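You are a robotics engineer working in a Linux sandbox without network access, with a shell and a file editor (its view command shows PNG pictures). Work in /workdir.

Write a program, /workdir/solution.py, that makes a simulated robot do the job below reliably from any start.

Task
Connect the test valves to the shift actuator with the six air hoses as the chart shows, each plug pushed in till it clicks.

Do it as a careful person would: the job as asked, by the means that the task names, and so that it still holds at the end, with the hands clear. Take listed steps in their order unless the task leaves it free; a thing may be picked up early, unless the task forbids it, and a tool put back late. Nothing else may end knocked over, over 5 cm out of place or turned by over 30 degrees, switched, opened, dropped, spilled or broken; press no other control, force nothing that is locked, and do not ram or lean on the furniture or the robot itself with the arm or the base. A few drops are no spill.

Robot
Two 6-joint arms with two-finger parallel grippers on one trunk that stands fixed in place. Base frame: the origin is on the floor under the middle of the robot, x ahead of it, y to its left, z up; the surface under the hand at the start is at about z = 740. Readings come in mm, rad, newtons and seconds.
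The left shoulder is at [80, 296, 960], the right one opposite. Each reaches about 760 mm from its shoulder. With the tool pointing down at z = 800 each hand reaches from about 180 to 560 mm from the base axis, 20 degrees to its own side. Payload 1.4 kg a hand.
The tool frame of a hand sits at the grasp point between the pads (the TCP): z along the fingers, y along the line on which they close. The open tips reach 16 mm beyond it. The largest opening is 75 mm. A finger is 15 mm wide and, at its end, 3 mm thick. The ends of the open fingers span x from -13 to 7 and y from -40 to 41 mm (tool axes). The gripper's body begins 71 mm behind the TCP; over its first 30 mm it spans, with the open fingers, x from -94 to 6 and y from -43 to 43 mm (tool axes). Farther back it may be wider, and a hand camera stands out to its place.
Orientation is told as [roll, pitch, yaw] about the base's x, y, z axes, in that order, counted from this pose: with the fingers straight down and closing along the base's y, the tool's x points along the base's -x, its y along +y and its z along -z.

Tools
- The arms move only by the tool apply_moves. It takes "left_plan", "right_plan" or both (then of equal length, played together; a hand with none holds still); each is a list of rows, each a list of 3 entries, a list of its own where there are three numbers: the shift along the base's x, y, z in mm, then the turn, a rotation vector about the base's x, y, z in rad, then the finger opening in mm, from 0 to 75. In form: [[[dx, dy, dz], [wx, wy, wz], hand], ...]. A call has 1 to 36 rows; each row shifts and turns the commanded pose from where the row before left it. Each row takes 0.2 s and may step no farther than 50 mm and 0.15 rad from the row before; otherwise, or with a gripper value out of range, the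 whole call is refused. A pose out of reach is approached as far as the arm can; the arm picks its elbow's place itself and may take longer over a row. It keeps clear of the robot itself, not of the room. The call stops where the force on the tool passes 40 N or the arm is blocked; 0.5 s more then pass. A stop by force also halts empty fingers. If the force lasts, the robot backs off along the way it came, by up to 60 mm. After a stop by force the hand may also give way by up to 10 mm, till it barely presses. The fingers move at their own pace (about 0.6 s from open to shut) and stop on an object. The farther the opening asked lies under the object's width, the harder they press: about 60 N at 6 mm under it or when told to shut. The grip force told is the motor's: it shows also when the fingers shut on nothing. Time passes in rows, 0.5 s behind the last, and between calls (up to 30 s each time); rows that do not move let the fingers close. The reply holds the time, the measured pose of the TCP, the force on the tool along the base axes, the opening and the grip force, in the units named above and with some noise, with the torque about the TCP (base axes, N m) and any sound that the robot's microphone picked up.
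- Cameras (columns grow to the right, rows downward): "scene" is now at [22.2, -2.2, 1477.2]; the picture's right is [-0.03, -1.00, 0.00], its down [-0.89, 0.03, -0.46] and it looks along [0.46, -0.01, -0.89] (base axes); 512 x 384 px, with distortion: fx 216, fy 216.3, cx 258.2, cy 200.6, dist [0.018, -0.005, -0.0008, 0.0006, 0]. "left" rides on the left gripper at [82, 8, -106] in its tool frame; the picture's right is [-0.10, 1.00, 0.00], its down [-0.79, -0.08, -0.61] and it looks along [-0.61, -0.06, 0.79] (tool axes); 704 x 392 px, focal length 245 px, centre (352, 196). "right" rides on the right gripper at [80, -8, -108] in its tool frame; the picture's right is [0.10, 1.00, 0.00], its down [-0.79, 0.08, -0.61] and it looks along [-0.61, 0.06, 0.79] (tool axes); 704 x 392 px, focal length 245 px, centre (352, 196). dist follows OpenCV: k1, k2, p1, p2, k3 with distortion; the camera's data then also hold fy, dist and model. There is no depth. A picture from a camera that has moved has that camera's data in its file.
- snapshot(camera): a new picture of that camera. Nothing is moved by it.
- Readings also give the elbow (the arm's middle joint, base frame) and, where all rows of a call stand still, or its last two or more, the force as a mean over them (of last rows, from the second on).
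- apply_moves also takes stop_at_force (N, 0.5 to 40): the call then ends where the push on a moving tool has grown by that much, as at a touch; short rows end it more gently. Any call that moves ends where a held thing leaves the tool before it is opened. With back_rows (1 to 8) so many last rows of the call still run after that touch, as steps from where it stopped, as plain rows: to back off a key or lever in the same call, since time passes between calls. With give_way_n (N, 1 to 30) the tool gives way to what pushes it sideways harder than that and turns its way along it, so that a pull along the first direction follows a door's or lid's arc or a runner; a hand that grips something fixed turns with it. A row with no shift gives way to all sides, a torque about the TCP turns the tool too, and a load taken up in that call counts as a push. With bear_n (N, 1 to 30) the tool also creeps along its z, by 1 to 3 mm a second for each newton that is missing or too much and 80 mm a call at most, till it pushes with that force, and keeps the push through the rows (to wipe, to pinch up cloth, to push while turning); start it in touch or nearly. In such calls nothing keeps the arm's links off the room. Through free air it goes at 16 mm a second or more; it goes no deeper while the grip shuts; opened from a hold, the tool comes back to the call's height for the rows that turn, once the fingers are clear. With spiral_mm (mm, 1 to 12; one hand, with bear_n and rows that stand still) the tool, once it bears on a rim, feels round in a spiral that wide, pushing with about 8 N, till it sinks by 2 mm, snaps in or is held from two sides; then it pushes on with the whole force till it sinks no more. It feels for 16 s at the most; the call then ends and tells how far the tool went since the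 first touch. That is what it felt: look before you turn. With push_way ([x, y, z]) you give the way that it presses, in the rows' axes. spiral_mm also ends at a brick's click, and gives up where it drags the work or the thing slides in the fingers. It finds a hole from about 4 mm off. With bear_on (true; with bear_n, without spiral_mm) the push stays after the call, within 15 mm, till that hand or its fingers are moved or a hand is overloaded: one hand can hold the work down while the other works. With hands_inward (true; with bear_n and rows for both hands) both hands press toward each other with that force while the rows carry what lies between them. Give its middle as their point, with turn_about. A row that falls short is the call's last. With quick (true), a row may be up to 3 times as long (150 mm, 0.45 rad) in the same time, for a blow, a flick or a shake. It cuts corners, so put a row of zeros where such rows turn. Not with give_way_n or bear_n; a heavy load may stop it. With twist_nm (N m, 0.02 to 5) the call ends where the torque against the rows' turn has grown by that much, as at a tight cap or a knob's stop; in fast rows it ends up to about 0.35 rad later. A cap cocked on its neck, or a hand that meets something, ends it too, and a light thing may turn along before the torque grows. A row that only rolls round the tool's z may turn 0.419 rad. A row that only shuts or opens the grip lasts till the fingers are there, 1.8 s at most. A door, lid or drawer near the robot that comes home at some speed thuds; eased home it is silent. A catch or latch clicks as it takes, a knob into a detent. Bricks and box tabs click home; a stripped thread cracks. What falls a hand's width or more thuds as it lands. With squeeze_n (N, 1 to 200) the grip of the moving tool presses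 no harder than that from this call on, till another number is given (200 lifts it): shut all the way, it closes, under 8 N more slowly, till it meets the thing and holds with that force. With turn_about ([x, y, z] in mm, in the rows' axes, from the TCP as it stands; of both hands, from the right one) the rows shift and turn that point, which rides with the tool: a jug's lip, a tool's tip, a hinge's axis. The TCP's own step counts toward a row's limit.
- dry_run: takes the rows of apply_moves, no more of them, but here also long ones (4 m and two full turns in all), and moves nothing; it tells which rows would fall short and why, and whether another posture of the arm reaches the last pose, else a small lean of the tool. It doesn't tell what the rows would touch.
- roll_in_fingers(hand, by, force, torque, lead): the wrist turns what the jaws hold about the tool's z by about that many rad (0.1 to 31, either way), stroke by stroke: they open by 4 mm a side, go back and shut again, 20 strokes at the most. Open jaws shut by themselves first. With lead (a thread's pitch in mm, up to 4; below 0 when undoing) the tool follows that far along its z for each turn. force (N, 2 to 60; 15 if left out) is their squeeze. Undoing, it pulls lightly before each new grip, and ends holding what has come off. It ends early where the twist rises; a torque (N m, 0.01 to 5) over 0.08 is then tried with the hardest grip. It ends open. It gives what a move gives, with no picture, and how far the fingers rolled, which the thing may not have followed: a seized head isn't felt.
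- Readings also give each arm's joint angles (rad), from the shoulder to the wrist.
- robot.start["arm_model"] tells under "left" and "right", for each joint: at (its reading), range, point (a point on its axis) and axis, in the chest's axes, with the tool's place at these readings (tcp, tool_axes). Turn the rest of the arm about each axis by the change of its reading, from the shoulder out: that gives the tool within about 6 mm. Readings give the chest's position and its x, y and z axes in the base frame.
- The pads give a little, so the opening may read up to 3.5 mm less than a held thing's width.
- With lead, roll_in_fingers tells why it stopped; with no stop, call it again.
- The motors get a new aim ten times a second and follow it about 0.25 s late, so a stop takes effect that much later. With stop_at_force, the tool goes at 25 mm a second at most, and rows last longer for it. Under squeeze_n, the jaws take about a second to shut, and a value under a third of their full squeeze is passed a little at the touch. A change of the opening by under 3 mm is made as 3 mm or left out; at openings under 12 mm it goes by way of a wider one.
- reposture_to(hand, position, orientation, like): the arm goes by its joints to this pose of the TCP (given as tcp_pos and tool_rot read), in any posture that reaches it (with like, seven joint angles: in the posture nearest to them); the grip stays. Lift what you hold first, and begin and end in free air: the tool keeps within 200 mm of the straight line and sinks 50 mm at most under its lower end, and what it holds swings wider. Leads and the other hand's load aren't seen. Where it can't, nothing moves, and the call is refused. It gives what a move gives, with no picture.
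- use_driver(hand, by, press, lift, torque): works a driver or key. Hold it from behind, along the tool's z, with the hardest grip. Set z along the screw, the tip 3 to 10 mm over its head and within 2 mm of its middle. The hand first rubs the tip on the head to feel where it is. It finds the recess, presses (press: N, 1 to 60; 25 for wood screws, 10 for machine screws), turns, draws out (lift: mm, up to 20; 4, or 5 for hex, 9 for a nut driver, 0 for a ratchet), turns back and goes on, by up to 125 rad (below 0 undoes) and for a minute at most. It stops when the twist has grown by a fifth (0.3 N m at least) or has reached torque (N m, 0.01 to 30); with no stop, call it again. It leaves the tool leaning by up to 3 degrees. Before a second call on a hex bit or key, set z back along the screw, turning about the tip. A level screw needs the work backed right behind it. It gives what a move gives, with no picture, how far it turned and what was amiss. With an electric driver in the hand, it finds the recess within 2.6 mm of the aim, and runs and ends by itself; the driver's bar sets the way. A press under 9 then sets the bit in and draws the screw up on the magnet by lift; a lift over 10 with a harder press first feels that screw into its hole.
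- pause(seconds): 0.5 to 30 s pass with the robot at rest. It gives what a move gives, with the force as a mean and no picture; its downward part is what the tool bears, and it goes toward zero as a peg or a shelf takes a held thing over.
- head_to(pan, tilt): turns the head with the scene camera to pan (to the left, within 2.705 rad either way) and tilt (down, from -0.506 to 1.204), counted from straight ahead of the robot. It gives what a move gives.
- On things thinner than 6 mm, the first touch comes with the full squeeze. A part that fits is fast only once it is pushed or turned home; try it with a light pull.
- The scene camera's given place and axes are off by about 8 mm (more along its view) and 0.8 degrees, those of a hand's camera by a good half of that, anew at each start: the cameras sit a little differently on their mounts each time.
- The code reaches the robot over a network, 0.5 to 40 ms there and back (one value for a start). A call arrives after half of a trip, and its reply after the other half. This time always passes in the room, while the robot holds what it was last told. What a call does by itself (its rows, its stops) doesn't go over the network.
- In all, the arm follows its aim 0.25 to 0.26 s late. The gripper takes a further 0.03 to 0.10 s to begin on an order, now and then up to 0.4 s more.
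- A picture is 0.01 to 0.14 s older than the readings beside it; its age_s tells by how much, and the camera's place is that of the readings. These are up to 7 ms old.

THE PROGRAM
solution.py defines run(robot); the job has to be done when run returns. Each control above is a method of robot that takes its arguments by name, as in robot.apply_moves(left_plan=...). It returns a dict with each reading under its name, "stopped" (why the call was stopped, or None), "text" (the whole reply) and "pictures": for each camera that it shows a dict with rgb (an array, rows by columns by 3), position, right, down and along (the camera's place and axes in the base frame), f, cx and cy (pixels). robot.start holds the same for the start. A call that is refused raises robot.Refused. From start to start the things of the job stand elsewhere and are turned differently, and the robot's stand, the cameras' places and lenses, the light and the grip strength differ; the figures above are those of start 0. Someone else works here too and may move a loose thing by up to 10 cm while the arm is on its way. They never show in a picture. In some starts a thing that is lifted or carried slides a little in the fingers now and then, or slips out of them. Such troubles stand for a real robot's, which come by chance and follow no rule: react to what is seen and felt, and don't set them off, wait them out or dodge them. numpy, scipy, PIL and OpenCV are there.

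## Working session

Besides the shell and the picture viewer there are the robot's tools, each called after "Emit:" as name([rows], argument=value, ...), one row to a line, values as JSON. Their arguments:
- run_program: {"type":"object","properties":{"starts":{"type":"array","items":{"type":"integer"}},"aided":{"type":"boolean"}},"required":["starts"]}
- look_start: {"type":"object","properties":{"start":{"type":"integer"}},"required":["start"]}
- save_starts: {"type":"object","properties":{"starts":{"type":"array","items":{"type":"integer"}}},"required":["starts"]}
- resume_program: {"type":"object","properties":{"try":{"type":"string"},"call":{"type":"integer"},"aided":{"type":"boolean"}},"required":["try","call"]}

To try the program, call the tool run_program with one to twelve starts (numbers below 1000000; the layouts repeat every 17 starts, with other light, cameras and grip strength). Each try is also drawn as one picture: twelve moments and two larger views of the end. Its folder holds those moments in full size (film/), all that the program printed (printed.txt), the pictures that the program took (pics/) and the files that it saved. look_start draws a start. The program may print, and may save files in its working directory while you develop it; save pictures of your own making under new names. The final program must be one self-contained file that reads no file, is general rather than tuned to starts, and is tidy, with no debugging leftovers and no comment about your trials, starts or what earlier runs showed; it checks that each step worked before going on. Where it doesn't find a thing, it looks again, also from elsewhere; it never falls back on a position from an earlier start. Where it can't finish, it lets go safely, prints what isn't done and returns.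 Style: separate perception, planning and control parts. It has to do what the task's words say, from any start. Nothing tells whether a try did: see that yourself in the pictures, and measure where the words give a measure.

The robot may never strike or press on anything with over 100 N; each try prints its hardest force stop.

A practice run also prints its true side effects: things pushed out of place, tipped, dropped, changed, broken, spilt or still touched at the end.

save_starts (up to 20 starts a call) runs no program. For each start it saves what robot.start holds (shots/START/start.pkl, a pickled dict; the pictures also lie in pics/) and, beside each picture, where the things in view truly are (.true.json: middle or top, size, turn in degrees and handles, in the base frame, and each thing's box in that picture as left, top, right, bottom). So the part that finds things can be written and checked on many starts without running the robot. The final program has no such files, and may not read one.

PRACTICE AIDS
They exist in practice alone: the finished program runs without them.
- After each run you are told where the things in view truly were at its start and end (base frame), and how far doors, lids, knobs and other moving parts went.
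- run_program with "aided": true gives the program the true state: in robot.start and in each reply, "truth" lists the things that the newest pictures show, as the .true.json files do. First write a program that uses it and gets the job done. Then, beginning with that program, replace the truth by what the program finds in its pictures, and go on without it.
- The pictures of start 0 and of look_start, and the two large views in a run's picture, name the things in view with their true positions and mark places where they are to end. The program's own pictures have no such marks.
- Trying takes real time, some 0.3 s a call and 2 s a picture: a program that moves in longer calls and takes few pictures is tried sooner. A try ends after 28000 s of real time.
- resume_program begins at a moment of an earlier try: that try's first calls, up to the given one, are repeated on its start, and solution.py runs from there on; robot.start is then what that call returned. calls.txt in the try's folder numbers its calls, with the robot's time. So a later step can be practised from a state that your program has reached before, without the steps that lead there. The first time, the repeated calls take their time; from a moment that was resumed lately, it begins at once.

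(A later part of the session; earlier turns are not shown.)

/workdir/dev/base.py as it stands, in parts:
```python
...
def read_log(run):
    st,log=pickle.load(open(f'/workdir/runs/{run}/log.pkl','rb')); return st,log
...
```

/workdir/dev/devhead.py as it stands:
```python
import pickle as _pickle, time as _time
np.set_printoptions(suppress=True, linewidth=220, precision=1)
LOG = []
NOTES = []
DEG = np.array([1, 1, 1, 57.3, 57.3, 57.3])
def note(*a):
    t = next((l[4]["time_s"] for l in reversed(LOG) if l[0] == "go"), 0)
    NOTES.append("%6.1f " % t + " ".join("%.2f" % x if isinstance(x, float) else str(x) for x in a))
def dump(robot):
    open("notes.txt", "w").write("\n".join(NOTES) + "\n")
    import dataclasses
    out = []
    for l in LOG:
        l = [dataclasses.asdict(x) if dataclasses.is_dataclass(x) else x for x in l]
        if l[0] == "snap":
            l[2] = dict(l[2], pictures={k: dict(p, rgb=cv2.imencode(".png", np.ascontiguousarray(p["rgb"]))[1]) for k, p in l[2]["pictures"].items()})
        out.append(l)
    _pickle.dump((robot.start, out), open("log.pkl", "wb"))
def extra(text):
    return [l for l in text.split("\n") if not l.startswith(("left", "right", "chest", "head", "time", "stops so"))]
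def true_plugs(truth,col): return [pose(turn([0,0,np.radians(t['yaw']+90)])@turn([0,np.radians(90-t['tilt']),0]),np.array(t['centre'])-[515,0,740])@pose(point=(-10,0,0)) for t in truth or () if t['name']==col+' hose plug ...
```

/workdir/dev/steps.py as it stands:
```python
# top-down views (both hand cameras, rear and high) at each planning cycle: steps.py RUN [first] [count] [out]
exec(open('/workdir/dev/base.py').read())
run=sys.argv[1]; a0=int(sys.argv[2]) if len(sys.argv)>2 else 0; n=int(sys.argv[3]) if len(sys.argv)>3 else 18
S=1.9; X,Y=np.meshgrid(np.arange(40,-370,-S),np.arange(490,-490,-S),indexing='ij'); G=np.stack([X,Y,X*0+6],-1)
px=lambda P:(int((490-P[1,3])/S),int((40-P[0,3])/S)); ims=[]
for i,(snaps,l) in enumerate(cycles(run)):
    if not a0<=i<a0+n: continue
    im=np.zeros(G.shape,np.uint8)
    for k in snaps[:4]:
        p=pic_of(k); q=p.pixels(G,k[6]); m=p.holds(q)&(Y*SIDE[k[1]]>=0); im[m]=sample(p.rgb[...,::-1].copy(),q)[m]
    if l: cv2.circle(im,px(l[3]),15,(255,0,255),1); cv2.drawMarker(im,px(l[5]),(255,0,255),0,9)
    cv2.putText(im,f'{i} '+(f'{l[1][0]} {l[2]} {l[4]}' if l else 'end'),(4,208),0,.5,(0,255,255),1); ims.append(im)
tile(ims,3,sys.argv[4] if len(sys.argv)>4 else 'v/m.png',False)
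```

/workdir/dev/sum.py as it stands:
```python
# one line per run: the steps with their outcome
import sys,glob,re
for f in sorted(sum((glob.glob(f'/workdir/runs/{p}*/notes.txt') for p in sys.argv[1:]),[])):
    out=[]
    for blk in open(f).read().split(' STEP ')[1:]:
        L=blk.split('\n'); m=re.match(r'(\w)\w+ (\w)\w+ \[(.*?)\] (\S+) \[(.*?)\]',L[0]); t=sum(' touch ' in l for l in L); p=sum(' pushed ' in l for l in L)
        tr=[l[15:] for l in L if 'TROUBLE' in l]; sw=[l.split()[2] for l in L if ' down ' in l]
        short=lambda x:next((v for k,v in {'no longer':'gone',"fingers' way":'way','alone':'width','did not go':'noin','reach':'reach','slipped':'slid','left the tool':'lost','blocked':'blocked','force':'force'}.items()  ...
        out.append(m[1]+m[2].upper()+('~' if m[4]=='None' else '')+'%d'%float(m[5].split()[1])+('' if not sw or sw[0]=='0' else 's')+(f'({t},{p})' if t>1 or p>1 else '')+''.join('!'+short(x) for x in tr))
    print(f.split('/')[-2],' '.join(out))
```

Emit:
run_program(starts=[117,134,151,168], aided=true)

```text
start 117: the program ran to its end; ended at 1112 s after 645 calls; force stops 0; side effects: none; picture: runs/035_start117/film.png
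truly, at the start (base frame, mm): blue air hose middle [306.0, 64.0, 745.0]; blue hose plug middle [416.0, 146.0, 748.0], turned -70.0 degrees; blue hose plug middle [436.0, 63.0, 748.0], turned -71.0 degrees; green air hose middle [280.0, -21.0, 745.0]; green hose plug middle [413.0, -24.0, 748.0], turned -105.0 degrees; green hose plug middle [388.0, -100.0, 748.0], turned -112.0 degrees; red air hose middle [462.0, 454.0, 743.0]; red hose plug middle [588.0, 410.0, 748.0], turned -127.0 degrees; red hose plug middle [541.0, 345.0, 748.0], turned -127.0 degrees; yellow air hose middle [335.0, -89.0, 743.0]; yellow hose plug middle [469.0, -81.0, 748.0], turned -104.0 degrees; yellow hose plug middle [449.0, -158.0, 748.0], turned -104.0 degrees; white air hose middle [320.0, 65.0, 745.0]; white hose plug middle [453.0, 103.0, 748.0], turned -90.0 degrees; white hose plug middle [441.0, 19.0, 748.0], turned -94.0 degrees; orange air hose middle [343.0, -298.0, 743.0]
truly, at the end (base frame, mm): blue air hose middle [452.0, 100.0, 765.0]; blue hose plug middle [508.0, 250.0, 780.0], turned -88.0 degrees; blue hose plug middle [508.0, -51.0, 780.0], turned -91.0 degrees; green air hose middle [431.0, 30.0, 761.0]; green hose plug middle [506.0, 209.0, 780.0], turned -88.0 degrees; green hose plug middle [507.0, -131.0, 780.0], turned -91.0 degrees; red air hose middle [437.0, 294.0, 750.0]; red hose plug middle [586.0, 409.0, 748.0], turned -70.0 degrees; red hose plug middle [508.0, 170.0, 780.0], turned -90.0 degrees; yellow air hose middle [424.0, -42.0, 759.0]; yellow hose plug middle [507.0, 130.0, 780.0], turned -90.0 degrees; yellow hose plug middle [508.0, -211.0, 780.0], turned -91.0 degrees; white air hose middle [395.0, 43.0, 752.0]; white hose plug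 middle [506.0, 90.0, 780.0], turned -90.0 degrees; white hose plug middle [471.0, 129.0, 749.0], turned -43.0 degrees; orange air hose middle [408.0, -63.0, 771.0]
Not seen to be connected: SPLIT B, RANGE B

start 134: the program ran to its end; ended at 1064 s after 615 calls; force stops 1, the hardest at 46 N; side effects: none; picture: runs/035_start134/film.png
truly, at the start (base frame, mm): blue air hose middle [306.0, 64.0, 745.0]; blue hose plug middle [416.0, 146.0, 748.0], turned -70.0 degrees; blue hose plug middle [436.0, 63.0, 748.0], turned -71.0 degrees; green air hose middle [280.0, -21.0, 745.0]; green hose plug middle [413.0, -24.0, 748.0], turned -105.0 degrees; green hose plug middle [388.0, -100.0, 748.0], turned -112.0 degrees; red air hose middle [462.0, 454.0, 743.0]; red hose plug middle [588.0, 410.0, 748.0], turned -127.0 degrees; red hose plug middle [541.0, 345.0, 748.0], turned -127.0 degrees; yellow air hose middle [335.0, -89.0, 743.0]; yellow hose plug middle [469.0, -81.0, 748.0], turned -104.0 degrees; yellow hose plug middle [449.0, -158.0, 748.0], turned -104.0 degrees; white air hose middle [320.0, 65.0, 745.0]; white hose plug middle [453.0, 103.0, 748.0], turned -90.0 degrees; white hose plug middle [441.0, 19.0, 748.0], turned -94.0 degrees; orange air hose middle [343.0, -298.0, 743.0]
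truly, at the end (base frame, mm): blue air hose middle [432.0, 108.0, 763.0]; blue hose plug middle [508.0, 250.0, 780.0], turned -89.0 degrees; blue hose plug middle [508.0, -51.0, 780.0], turned -91.0 degrees; green air hose middle [438.0, 47.0, 767.0]; green hose plug middle [508.0, 210.0, 780.0], turned -89.0 degrees; green hose plug middle [507.0, -131.0, 780.0], turned -92.0 degrees; red air hose middle [437.0, 291.0, 754.0]; red hose plug middle [585.0, 407.0, 748.0], turned -59.0 degrees; red hose plug middle [508.0, 170.0, 780.0], turned -90.0 degrees; yellow air hose middle [423.0, -44.0, 760.0]; yellow hose plug middle [508.0, 130.0, 780.0], turned -91.0 degrees; yellow hose plug middle [508.0, -211.0, 780.0], turned -91.0 degrees; white air hose middle [369.0, 39.0, 754.0]; white hose plug middle [351.0, -144.0, 748.0], turned -7.0 degrees; white hose plug middle [503.0, 188.0, 749.0], turned -41.0 degrees; orange air hose middle [411.0, -62.0, 772.0]
Not seen to be connected: valve 5, SPLIT B, RANGE B

start 151: the program ran to its end; ended at 967 s after 598 calls; force stops 0; side effects: none; picture: runs/035_start151/film.png
truly, at the start (base frame, mm): blue air hose middle [306.0, 64.0, 745.0]; blue hose plug middle [416.0, 146.0, 748.0], turned -70.0 degrees; blue hose plug middle [436.0, 62.0, 748.0], turned -71.0 degrees; green air hose middle [280.0, -21.0, 745.0]; green hose plug middle [413.0, -24.0, 748.0], turned -105.0 degrees; green hose plug middle [388.0, -100.0, 748.0], turned -112.0 degrees; red air hose middle [462.0, 453.0, 743.0]; yellow air hose middle [335.0, -89.0, 743.0]; yellow hose plug middle [469.0, -81.0, 748.0], turned -104.0 degrees; yellow hose plug middle [449.0, -158.0, 748.0], turned -104.0 degrees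; white air hose middle [320.0, 65.0, 745.0]; white hose plug middle [453.0, 103.0, 748.0], turned -90.0 degrees; white hose plug middle [441.0, 19.0, 748.0], turned -94.0 degrees; orange air hose middle [343.0, -298.0, 743.0]; orange hose plug middle [451.0, -219.0, 748.0], turned -71.0 degrees; orange hose plug middle [477.0, -294.0, 748.0], turned -71.0 degrees
truly, at the end (base frame, mm): blue air hose middle [475.0, 120.0, 774.0]; blue hose plug middle [508.0, 250.0, 780.0], turned -90.0 degrees; blue hose plug middle [507.0, -51.0, 780.0], turned -91.0 degrees; green air hose middle [431.0, 40.0, 759.0]; green hose plug middle [508.0, 210.0, 780.0], turned -90.0 degrees; green hose plug middle [507.0, -131.0, 780.0], turned -91.0 degrees; red air hose middle [407.0, 40.0, 770.0]; red hose plug middle [508.0, -89.0, 780.0], turned -90.0 degrees; red hose plug middle [503.0, 169.0, 780.0], turned -88.0 degrees; yellow air hose middle [427.0, -39.0, 755.0]; yellow hose plug middle [508.0, 130.0, 780.0], turned -90.0 degrees; yellow hose plug middle [508.0, -211.0, 780.0], turned -91.0 degrees; white air hose middle [480.0, -74.0, 769.0]; white hose plug middle [508.0, 90.0, 780.0], turned 90.0 degrees; white hose plug middle [508.0, -249.0, 780.0], turned 89.0 degrees; orange air hose middle [407.0, -64.0, 772.0]
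All six hoses are connected.

start 168: the program ran to its end; ended at 1083 s after 722 calls; force stops 3, the hardest at 40 N; side effects: none; picture: runs/035_start168/film.png
truly, at the start (base frame, mm): blue air hose middle [306.0, 64.0, 745.0]; blue hose plug middle [416.0, 146.0, 748.0], turned -70.0 degrees; blue hose plug middle [436.0, 62.0, 748.0], turned -71.0 degrees; green air hose middle [280.0, -21.0, 745.0]; green hose plug middle [413.0, -24.0, 748.0], turned -105.0 degrees; green hose plug middle [388.0, -100.0, 748.0], turned -112.0 degrees; red air hose middle [462.0, 453.0, 743.0]; red hose plug middle [589.0, 409.0, 748.0], turned -127.0 degrees; red hose plug middle [541.0, 345.0, 748.0], turned -127.0 degrees; yellow air hose middle [335.0, -89.0, 743.0]; yellow hose plug middle [469.0, -81.0, 748.0], turned -104.0 degrees; yellow hose plug middle [449.0, -158.0, 748.0], turned -104.0 degrees; white air hose middle [320.0, 65.0, 745.0]; white hose plug middle [453.0, 103.0, 748.0], turned -90.0 degrees; white hose plug middle [441.0, 19.0, 748.0], turned -94.0 degrees; orange air hose middle [343.0, -298.0, 743.0]
truly, at the end (base frame, mm): blue air hose middle [432.0, 99.0, 762.0]; blue hose plug middle [508.0, 250.0, 780.0], turned -90.0 degrees; blue hose plug middle [508.0, -51.0, 780.0], turned -89.0 degrees; green air hose middle [457.0, 37.0, 773.0]; green hose plug middle [508.0, 209.0, 780.0], turned -88.0 degrees; green hose plug middle [508.0, -131.0, 780.0], turned -91.0 degrees; red air hose middle [426.0, 42.0, 766.0]; red hose plug middle [508.0, -89.0, 780.0], turned -91.0 degrees; red hose plug middle [508.0, 170.0, 780.0], turned -90.0 degrees; yellow air hose middle [428.0, -38.0, 766.0]; yellow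 hose plug middle [508.0, -211.0, 780.0], turned -91.0 degrees; yellow hose plug middle [508.0, 130.0, 780.0], turned -89.0 degrees; white air hose middle [445.0, -90.0, 779.0]; white hose plug middle [508.0, 90.0, 780.0], turned -89.0 degrees; white hose plug middle [507.0, -250.0, 780.0], turned -89.0 degrees; orange air hose middle [419.0, -55.0, 768.0]
All six hoses are connected.
```

```bash
cd /workdir; python dev/sum.py 035; cat > dev/seat.py <<'E'
# seat.py RUN colour y : true depth of a plug in its socket over time
exec(open('/workdir/dev/base.py').read())
run,col,y=sys.argv[1],sys.argv[2],float(sys.argv[3]); st,log=read_log(run); last=None; out=[]
for l in log:
    if l[0]=='step': out.append(f'|{l[2][0]}{l[4]}')
    if l[0]=='go' and 'snap' in l[4]['text']: out.append('CLICK')
    if l[0]=='snap':
        for t in l[2].get('truth') or ():
            if t['name']==col+' hose plug' and abs(t['centre'][1]-y)<4 and t['centre'][2]>770 and t['centre'][0]!=last: out.append('%d@%d'%(t['centre'][0],l[2]['time_s'])); last=t['centre'][0]
print(' '.join(out))
E
python dev/seat.py 035_start151 red 170; grep -h " home " runs/035_start151/notes.txt | cut -c1-220; python dev/steps.py 035_start151 0 18 v/m.png; python dev/steps.py 035_start168 0 21 v/n.png
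```

```text
035_start117 lW~190 lB250(2,1) lW90 lW~150 rB-51 lG210(2,1) rG-131 rY-211 lY130s lW~-27 rW-249!gone rW-249!gone lR170(2,1) rO-169 rW~-77 rW-249!gone rW-249!gone lW~-51!gone rO50 rW-249s!width lW~-68 lW~-94
035_start134 lW90 lB250(2,1) lW~150 lB-51 lG210 rG-131 rY-211 lW~183!the fingers did not close lY130s(2,5) rO-169 rO50 lW~257!blocked lW~251 lR170 lW~356!the fingers did not close lW~186!the fingers did not close lW~228 lW~216 lW~254!the fingers did not close lW~254 lW~-120 rW~-180
035_start151 lW~190 lB250 lW~110 rB-51 lG210(2,2) rG-131 rY-211 lY130(2,4) lW~50s rW-249(1,3) lW90!lost rW90!way rW90 lR170(2,1) lR-89 rO-169(2,1) rO50
035_start168 lW90(2,1) lB250 rO-169 rW-249 rB-51(2,1) rG-131(2,1) lG210(4,7) lR170 rO50 lR-89 rY~-290 rY-211(6,3)!noin rY-211(6,4)!noin rY-211s(4,5) rY130
 957.5 home [(250, 0.69, 1), (-51, 0.41, -1), (210, 0.59, 1), (-131, 0.7, 0), (170, 0.62, 0), (-89, 0.62, 1), (130, 0.56, -3), None, (90, 0.5, 1), (-249, 0.52, 1), (50, 0.69, 1), (-169, 0.56, 1)]
 957.5 home [(250, 0.62, 1), (-51, 0.53, -3), (210, 0.76, 1), (-131, 0.62, 1), (170, 0.59, -4), (-89, 0.55, 0), (130, 0.36, 0), (-211, 0.6, 1), (90, 0.48, 1), (-249, 0.66, 1), (50, 0.55, -3), (-169, 0.55, 1)]Traceback (most recent call last):
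  File "/workdir/dev/seat.py", line 9, in <module>
    if t['name']==col+' hose plug' and abs(t['centre'][1]-y)<4 and t['centre'][2]>770 and t['centre'][0]!=last: out.append('%d@%d'%(t['centre'][0],l[2]['time_s'])); last=t['centre'][0]
                                                                                                                                                   ~~~~^^^^^^^^^^
KeyError: 'time_s'
```

View /workdir/v/m.png

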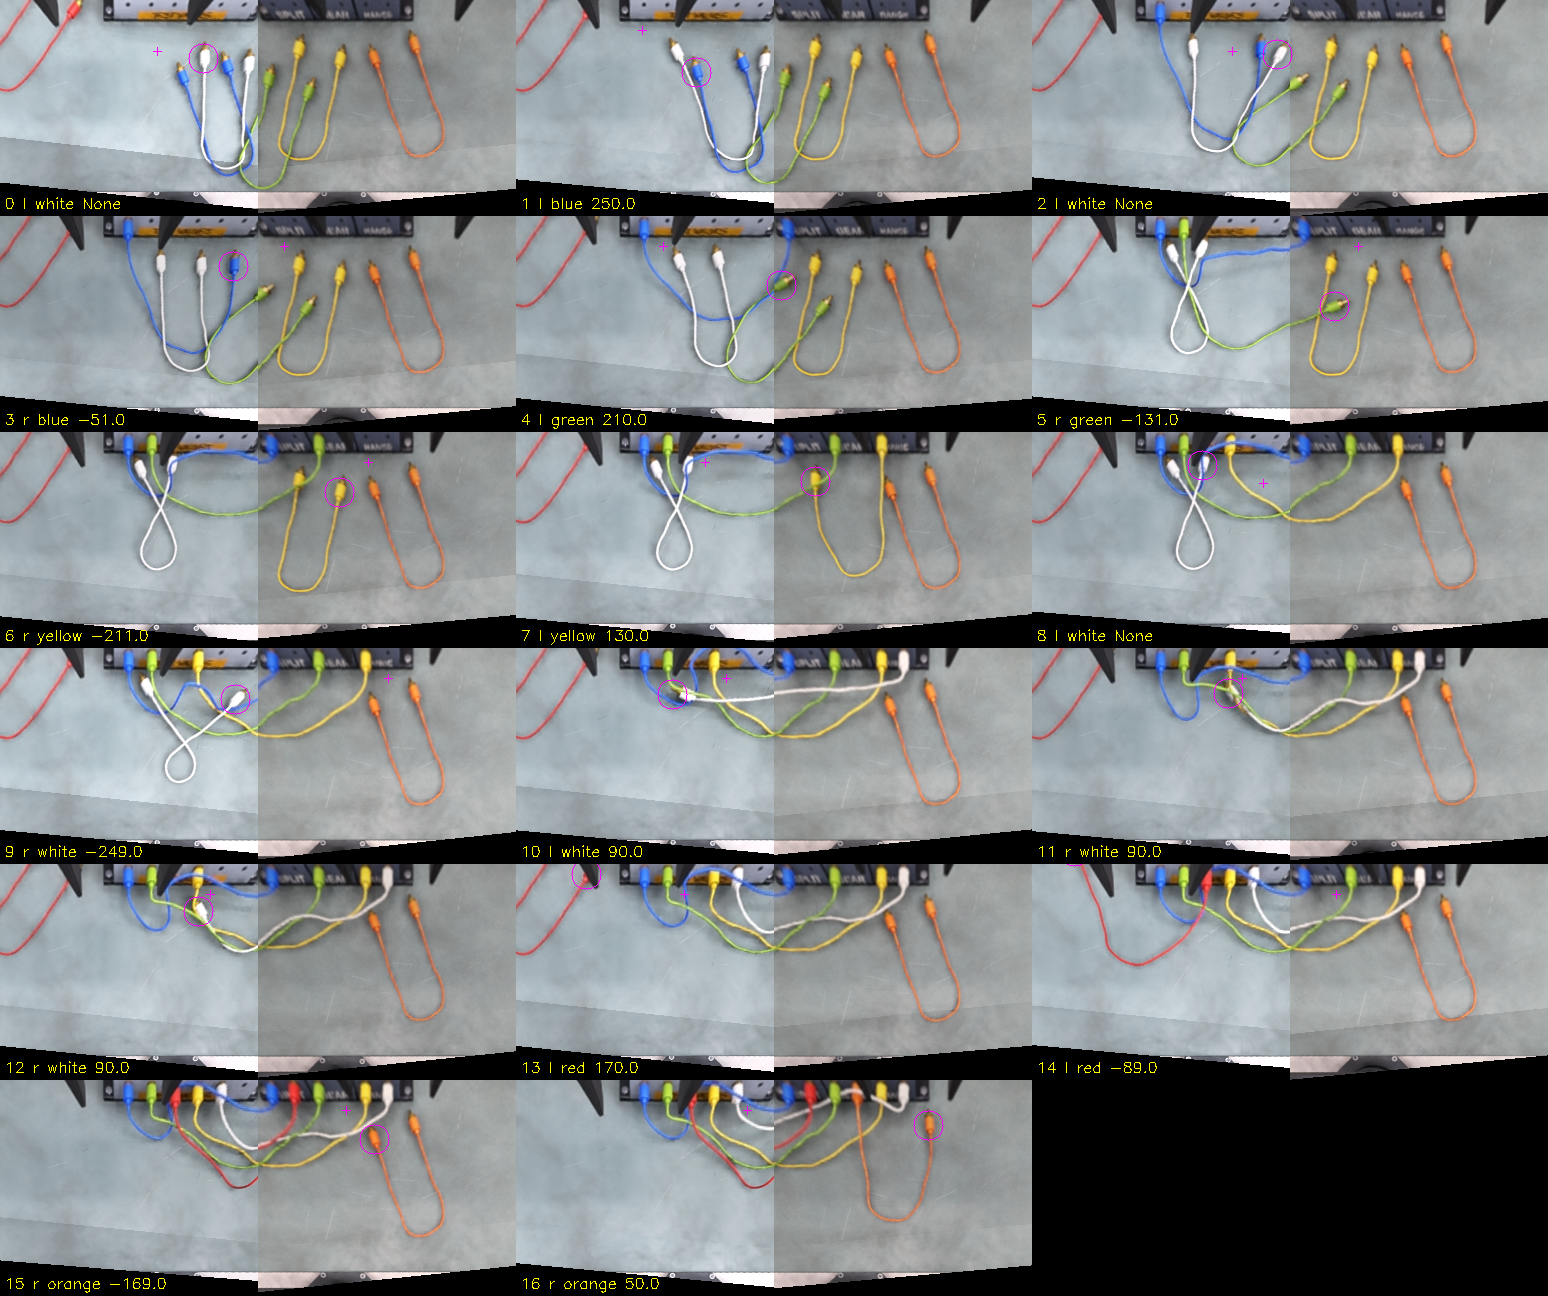

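View /workdir/v/n.png

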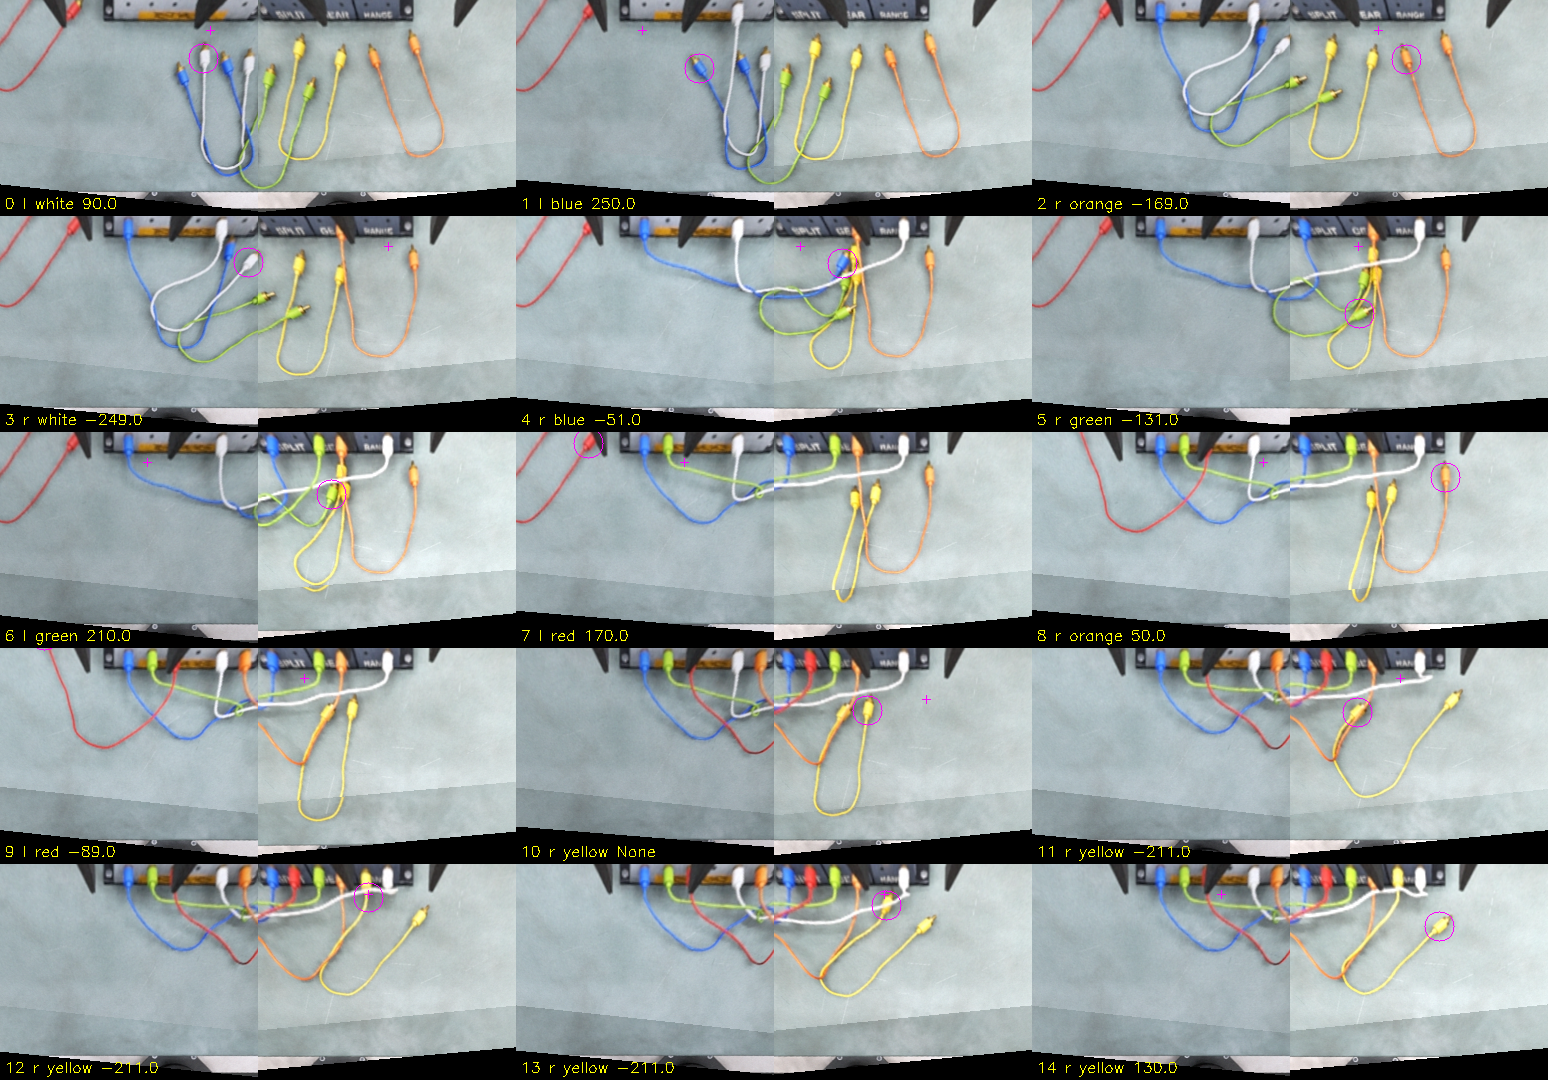

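```bash
cd /workdir && sed -i "s/l\[2\]\['time_s'\]/T/; s/^for l in log:/T=0\nfor l in log:\n    if l[0]=='go': T=l[4]['time_s']/" dev/seat.py && python dev/seat.py 035_start151 red 170; python dev/seat.py 035_start117 green 210;  python dev/seat.py 035_start117 white 90; grep -A30 "STEP left red.*170.00" runs/035_start151/notes.txt | grep -v " look " | cut -c1-200
```

```text
|wNone |b250.0 CLICK |wNone |b-51.0 CLICK |g210.0 CLICK |g-131.0 CLICK |y-211.0 CLICK |y130.0 CLICK |wNone |w-249.0 CLICK |w90.0 |w90.0 |w90.0 CLICK |r170.0 492@786 496@790 495@792 494@795 503@798 CLICK |r-89.0 CLICK |o-169.0 CLICK |o50.0 CLICK
|wNone |b250.0 CLICK |w90.0 CLICK |wNone |b-51.0 CLICK |g210.0 490@345 492@347 495@350 494@353 492@355 490@358 496@362 CLICK 508@373 |g-131.0 CLICK |y-211.0 CLICK |y130.0 CLICK |wNone |w-249.0 |w-249.0 |r170.0 CLICK |o-169.0 CLICK |wNone |w-249.0 |w-249.0 |wNone |o50.0 CLICK |w-249.0 |wNone 507@1066 |wNone 506@1103
|wNone |b250.0 CLICK |w90.0 476@195 486@198 489@200 502@204 CLICK 508@215 |wNone |b-51.0 CLICK |g210.0 CLICK |g-131.0 CLICK |y-211.0 CLICK |y130.0 CLICK |wNone 507@559 |w-249.0 |w-249.0 |r170.0 CLICK |o-169.0 CLICK |wNone |w-249.0 |w-249.0 |wNone |o50.0 CLICK |w-249.0 |wNone 506@1066 |wNone
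 766.4 STEP left red [ 19.6 355.2] 170.00 [-17. 170.] (0.55, 0, False) 
 773.7 hover 0.94 cover None [] 0.00 [-7.9 -5.2 -2.7  0.3  0.5 -3. ] [-6.3 -1.1 -3.   0.2  0.3  0.3]
 776.5 near 1.00 [-2.1 -2.7 -1.1  0.1  0.1 -0.9] [-8.3 -3.8 -4.1  0.3  0.5 -0.5] tool [ 4.3  6.1  1.3  1.1 -0.5  1. ]
 778.5 down 0 [-1.5  2.   0.9 -0.4 -0.3  0.1]
 779.9 width 14.70
 783.8 held 0.93 tip [ -9.  173.4  50.5] axis [-0.7 -0.3] grip [-6.6  0.7 12.4] [-3.  -0.2  1.7  0.3  0.3 -0.7] F [-3.1  2.   0.4] 14.70 0 free [0.9 0.9]
 786.4 approach [ 0.6 -1.6  0.1] [ 4.1  1.1 -0.6 -4.2  3.1  2.7]
 786.4 held 0.98 tip [ -5.5 169.7  41.7] axis [ 0.1 -0. ] grip [-6.   0.7 12.3] [-3.5 -0.3  1.7  0.1  0.   0.1] F [-3.8  1.6  0.9] 14.70 0 free [-0.4  0.2]
 788.7 touch (0, 0) [-0.1  0.4 -0.3] [ -1.4 169.5  40.3]
 790.0 held 0.99 tip [ -1.7 169.1  40.4] axis [-0.5 -2.2] grip [-5.9  0.8 12.3] [-3.6  0.4  2.2  0.6  0.2 -0.5] F [-17.8   0.8   6.4] 14.70 0 free [-0.9 -0.4]
 792.6 approach [1.6 0.3 0.7] [-0.8 -0.7  0.8 -7.1  3.  -0.8]
 792.6 held 0.98 tip [ -2.3 171.8  42.5] axis [0.3 0. ] grip [-6.2  0.7 12.3] [-3.3 -0.3  1.7  0.1  1.   0.3] F [-4.   1.1  0.5] 14.70 0 free [-0.3 -0.3]
 795.1 approach [-1.3 -0.2 -0.2] [ 1.2 -2.2  4.4 -1.1 -1.7 -4.1]
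 795.1 held 0.98 tip [ -2.8 170.7  42.7] axis [0.3 0.2] grip [-6.2  0.8 12.3] [-2.8 -0.2  1.8 -0.1  0.8 -0.7] F [-3.6  1.9  1.1] 14.70 0 free [-0.1 -0.3]
 797.1 touch (0, 0.6) [ 0.2 -0.9  0.6] [ -0.7 170.   41.3]
 798.5 held 0.95 tip [  5.6 169.7  41.5] axis [-0.2 -0.8] grip [-6.4  0.7 12.3] [-3.4 -0.2  1.9  0.4  0.8 -0.2] F [-14.2   1.8   4.5] 14.70 0 free [ 0.2 -0.3]
 800.5 pushed 0.00 [-3.4 -1.5  3.6] 1
 813.6 loose [('orange', [-72, -221], 19, 0.58, None), ('orange', [-47, -297], 19, 0.58, None), ('red', [66, 410], 19, 0.55, None)]
 813.6 plan 4.11 Rr-89 Ol-169 Or50 | 
```

```bash
cd /workdir && python dev/steps.py 035_start117 3 18 v/m.png; python dev/steps.py 035_start134 4 18 v/n.png; grep -h "STEP\|hose \|TROUBLE" runs/035_start134/notes.txt | tail -34 | cut -c1-150
```

```text
 174.5 STEP left white [-47.9  17.8] None [-58. 150.] (0.55, 0.0, False) 
 208.6 STEP left blue [-28.7  54.5] -51.00 [-17. -51.] (0.55, 0, False) 
 257.6 STEP left green [-88.7 -42.8] 210.00 [-17. 210.] (0.55, 0, False) 
 327.3 STEP right green [-141.9  -73.4] -131.00 [ -17. -131.] (0.55, 0.25, False) 
 372.5 STEP right yellow [ -73.9 -156.2] -211.00 [ -17. -211.] (0.55, 0, False) 
 416.5 STEP left white [-23.5 175. ] None [-187.8  183.7] (0.0, 0.0, False) PULL [-62.6  68.2]
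 434.6 hose 0.00 10.51 [-1.1  0.6  7.7]
 434.6 TROUBLE the fingers did not close on the hose
 448.0 STEP left yellow [-54.7 -80.3] 130.00 [-17. 130.] (0.55, 0, False) 
 527.8 STEP right orange [ -73.4 -221.8] -169.00 [ -17. -169.] (0.55, 0, False) 
 569.8 STEP right orange [ -47.2 -294.7] 50.00 [-17.  50.] (0.55, 0, False) 
 619.8 STEP left white [-23.9 188.7] None [-226.1  257.4] (0.0, 0.0, False) PULL [-71.3 187.6]
 629.4 hose 2.00 7.74 [-2.3  1.9  6.7]
 633.9 TROUBLE stopped in row 17 (left hand): the arm was blocked; the commanded pose is now the measured one
 646.7 STEP left white [-37.2 192.9] None [-242.3  251.1] (0.0, 0.0, True) PULL [-132.1  177.6]
 662.6 hose 1.80 -1.83 [-0.5 -0.1  3.2]
 684.5 STEP left red [ 18.7 352.8] 170.00 [-17. 170.] (0.55, 0, False) 
 724.7 STEP left white [-39.5 188.8] None [-189.5  356.6] (0.0, 0.0, False) PULL [-72.8 144.2]
 736.5 hose 0.00 4.58 [0.5 1.4 3.8]
 736.5 TROUBLE the fingers did not close on the hose
 750.8 STEP left white [-33.3 189.2] None [-196.7  186.8] (0.0, 0.0, False) PULL [-77.2  83. ]
 761.9 hose 0.00 4.51 [-0.1 -0.4  4.8]
 761.9 TROUBLE the fingers did not close on the hose
 775.4 STEP left white [-34.6 191.4] None [-224.4  228.9] (0.0, 0.0, False) PULL [-132.   168.7]
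 788.6 hose 2.00 -2.25 [-0.3  0.5  1.2]
 836.2 STEP left white [-10.3 164.1] None [-229.9  216.9] (0.0, 0.0, False) PULL [-134.1  124.3]
 847.6 hose 1.80 1.58 [0.4 1.6 4. ]
 891.8 STEP left white [ -6.1 147.8] None [-230.4  254.2] (0.0, 0.0, False) PULL [-86. 127.]
 902.4 hose 0.00 4.11 [0.9 1.3 4.3]
 902.4 TROUBLE the fingers did not close on the hose
 944.6 STEP left white [-16.1 166.6] None [-238.9  254. ] (0.0, 0.0, False) PULL [-87.5 137.5]
 955.0 hose 2.50 0.15 [-1.9  2.   3.4]
 973.8 STEP left white [-96.8 160. ] None [-175. -120.] (0.3, 0.0, False) 
1011.2 STEP right white [-167.6    3.7] None [-175. -180.] (0.0, 0.0, False) 
```

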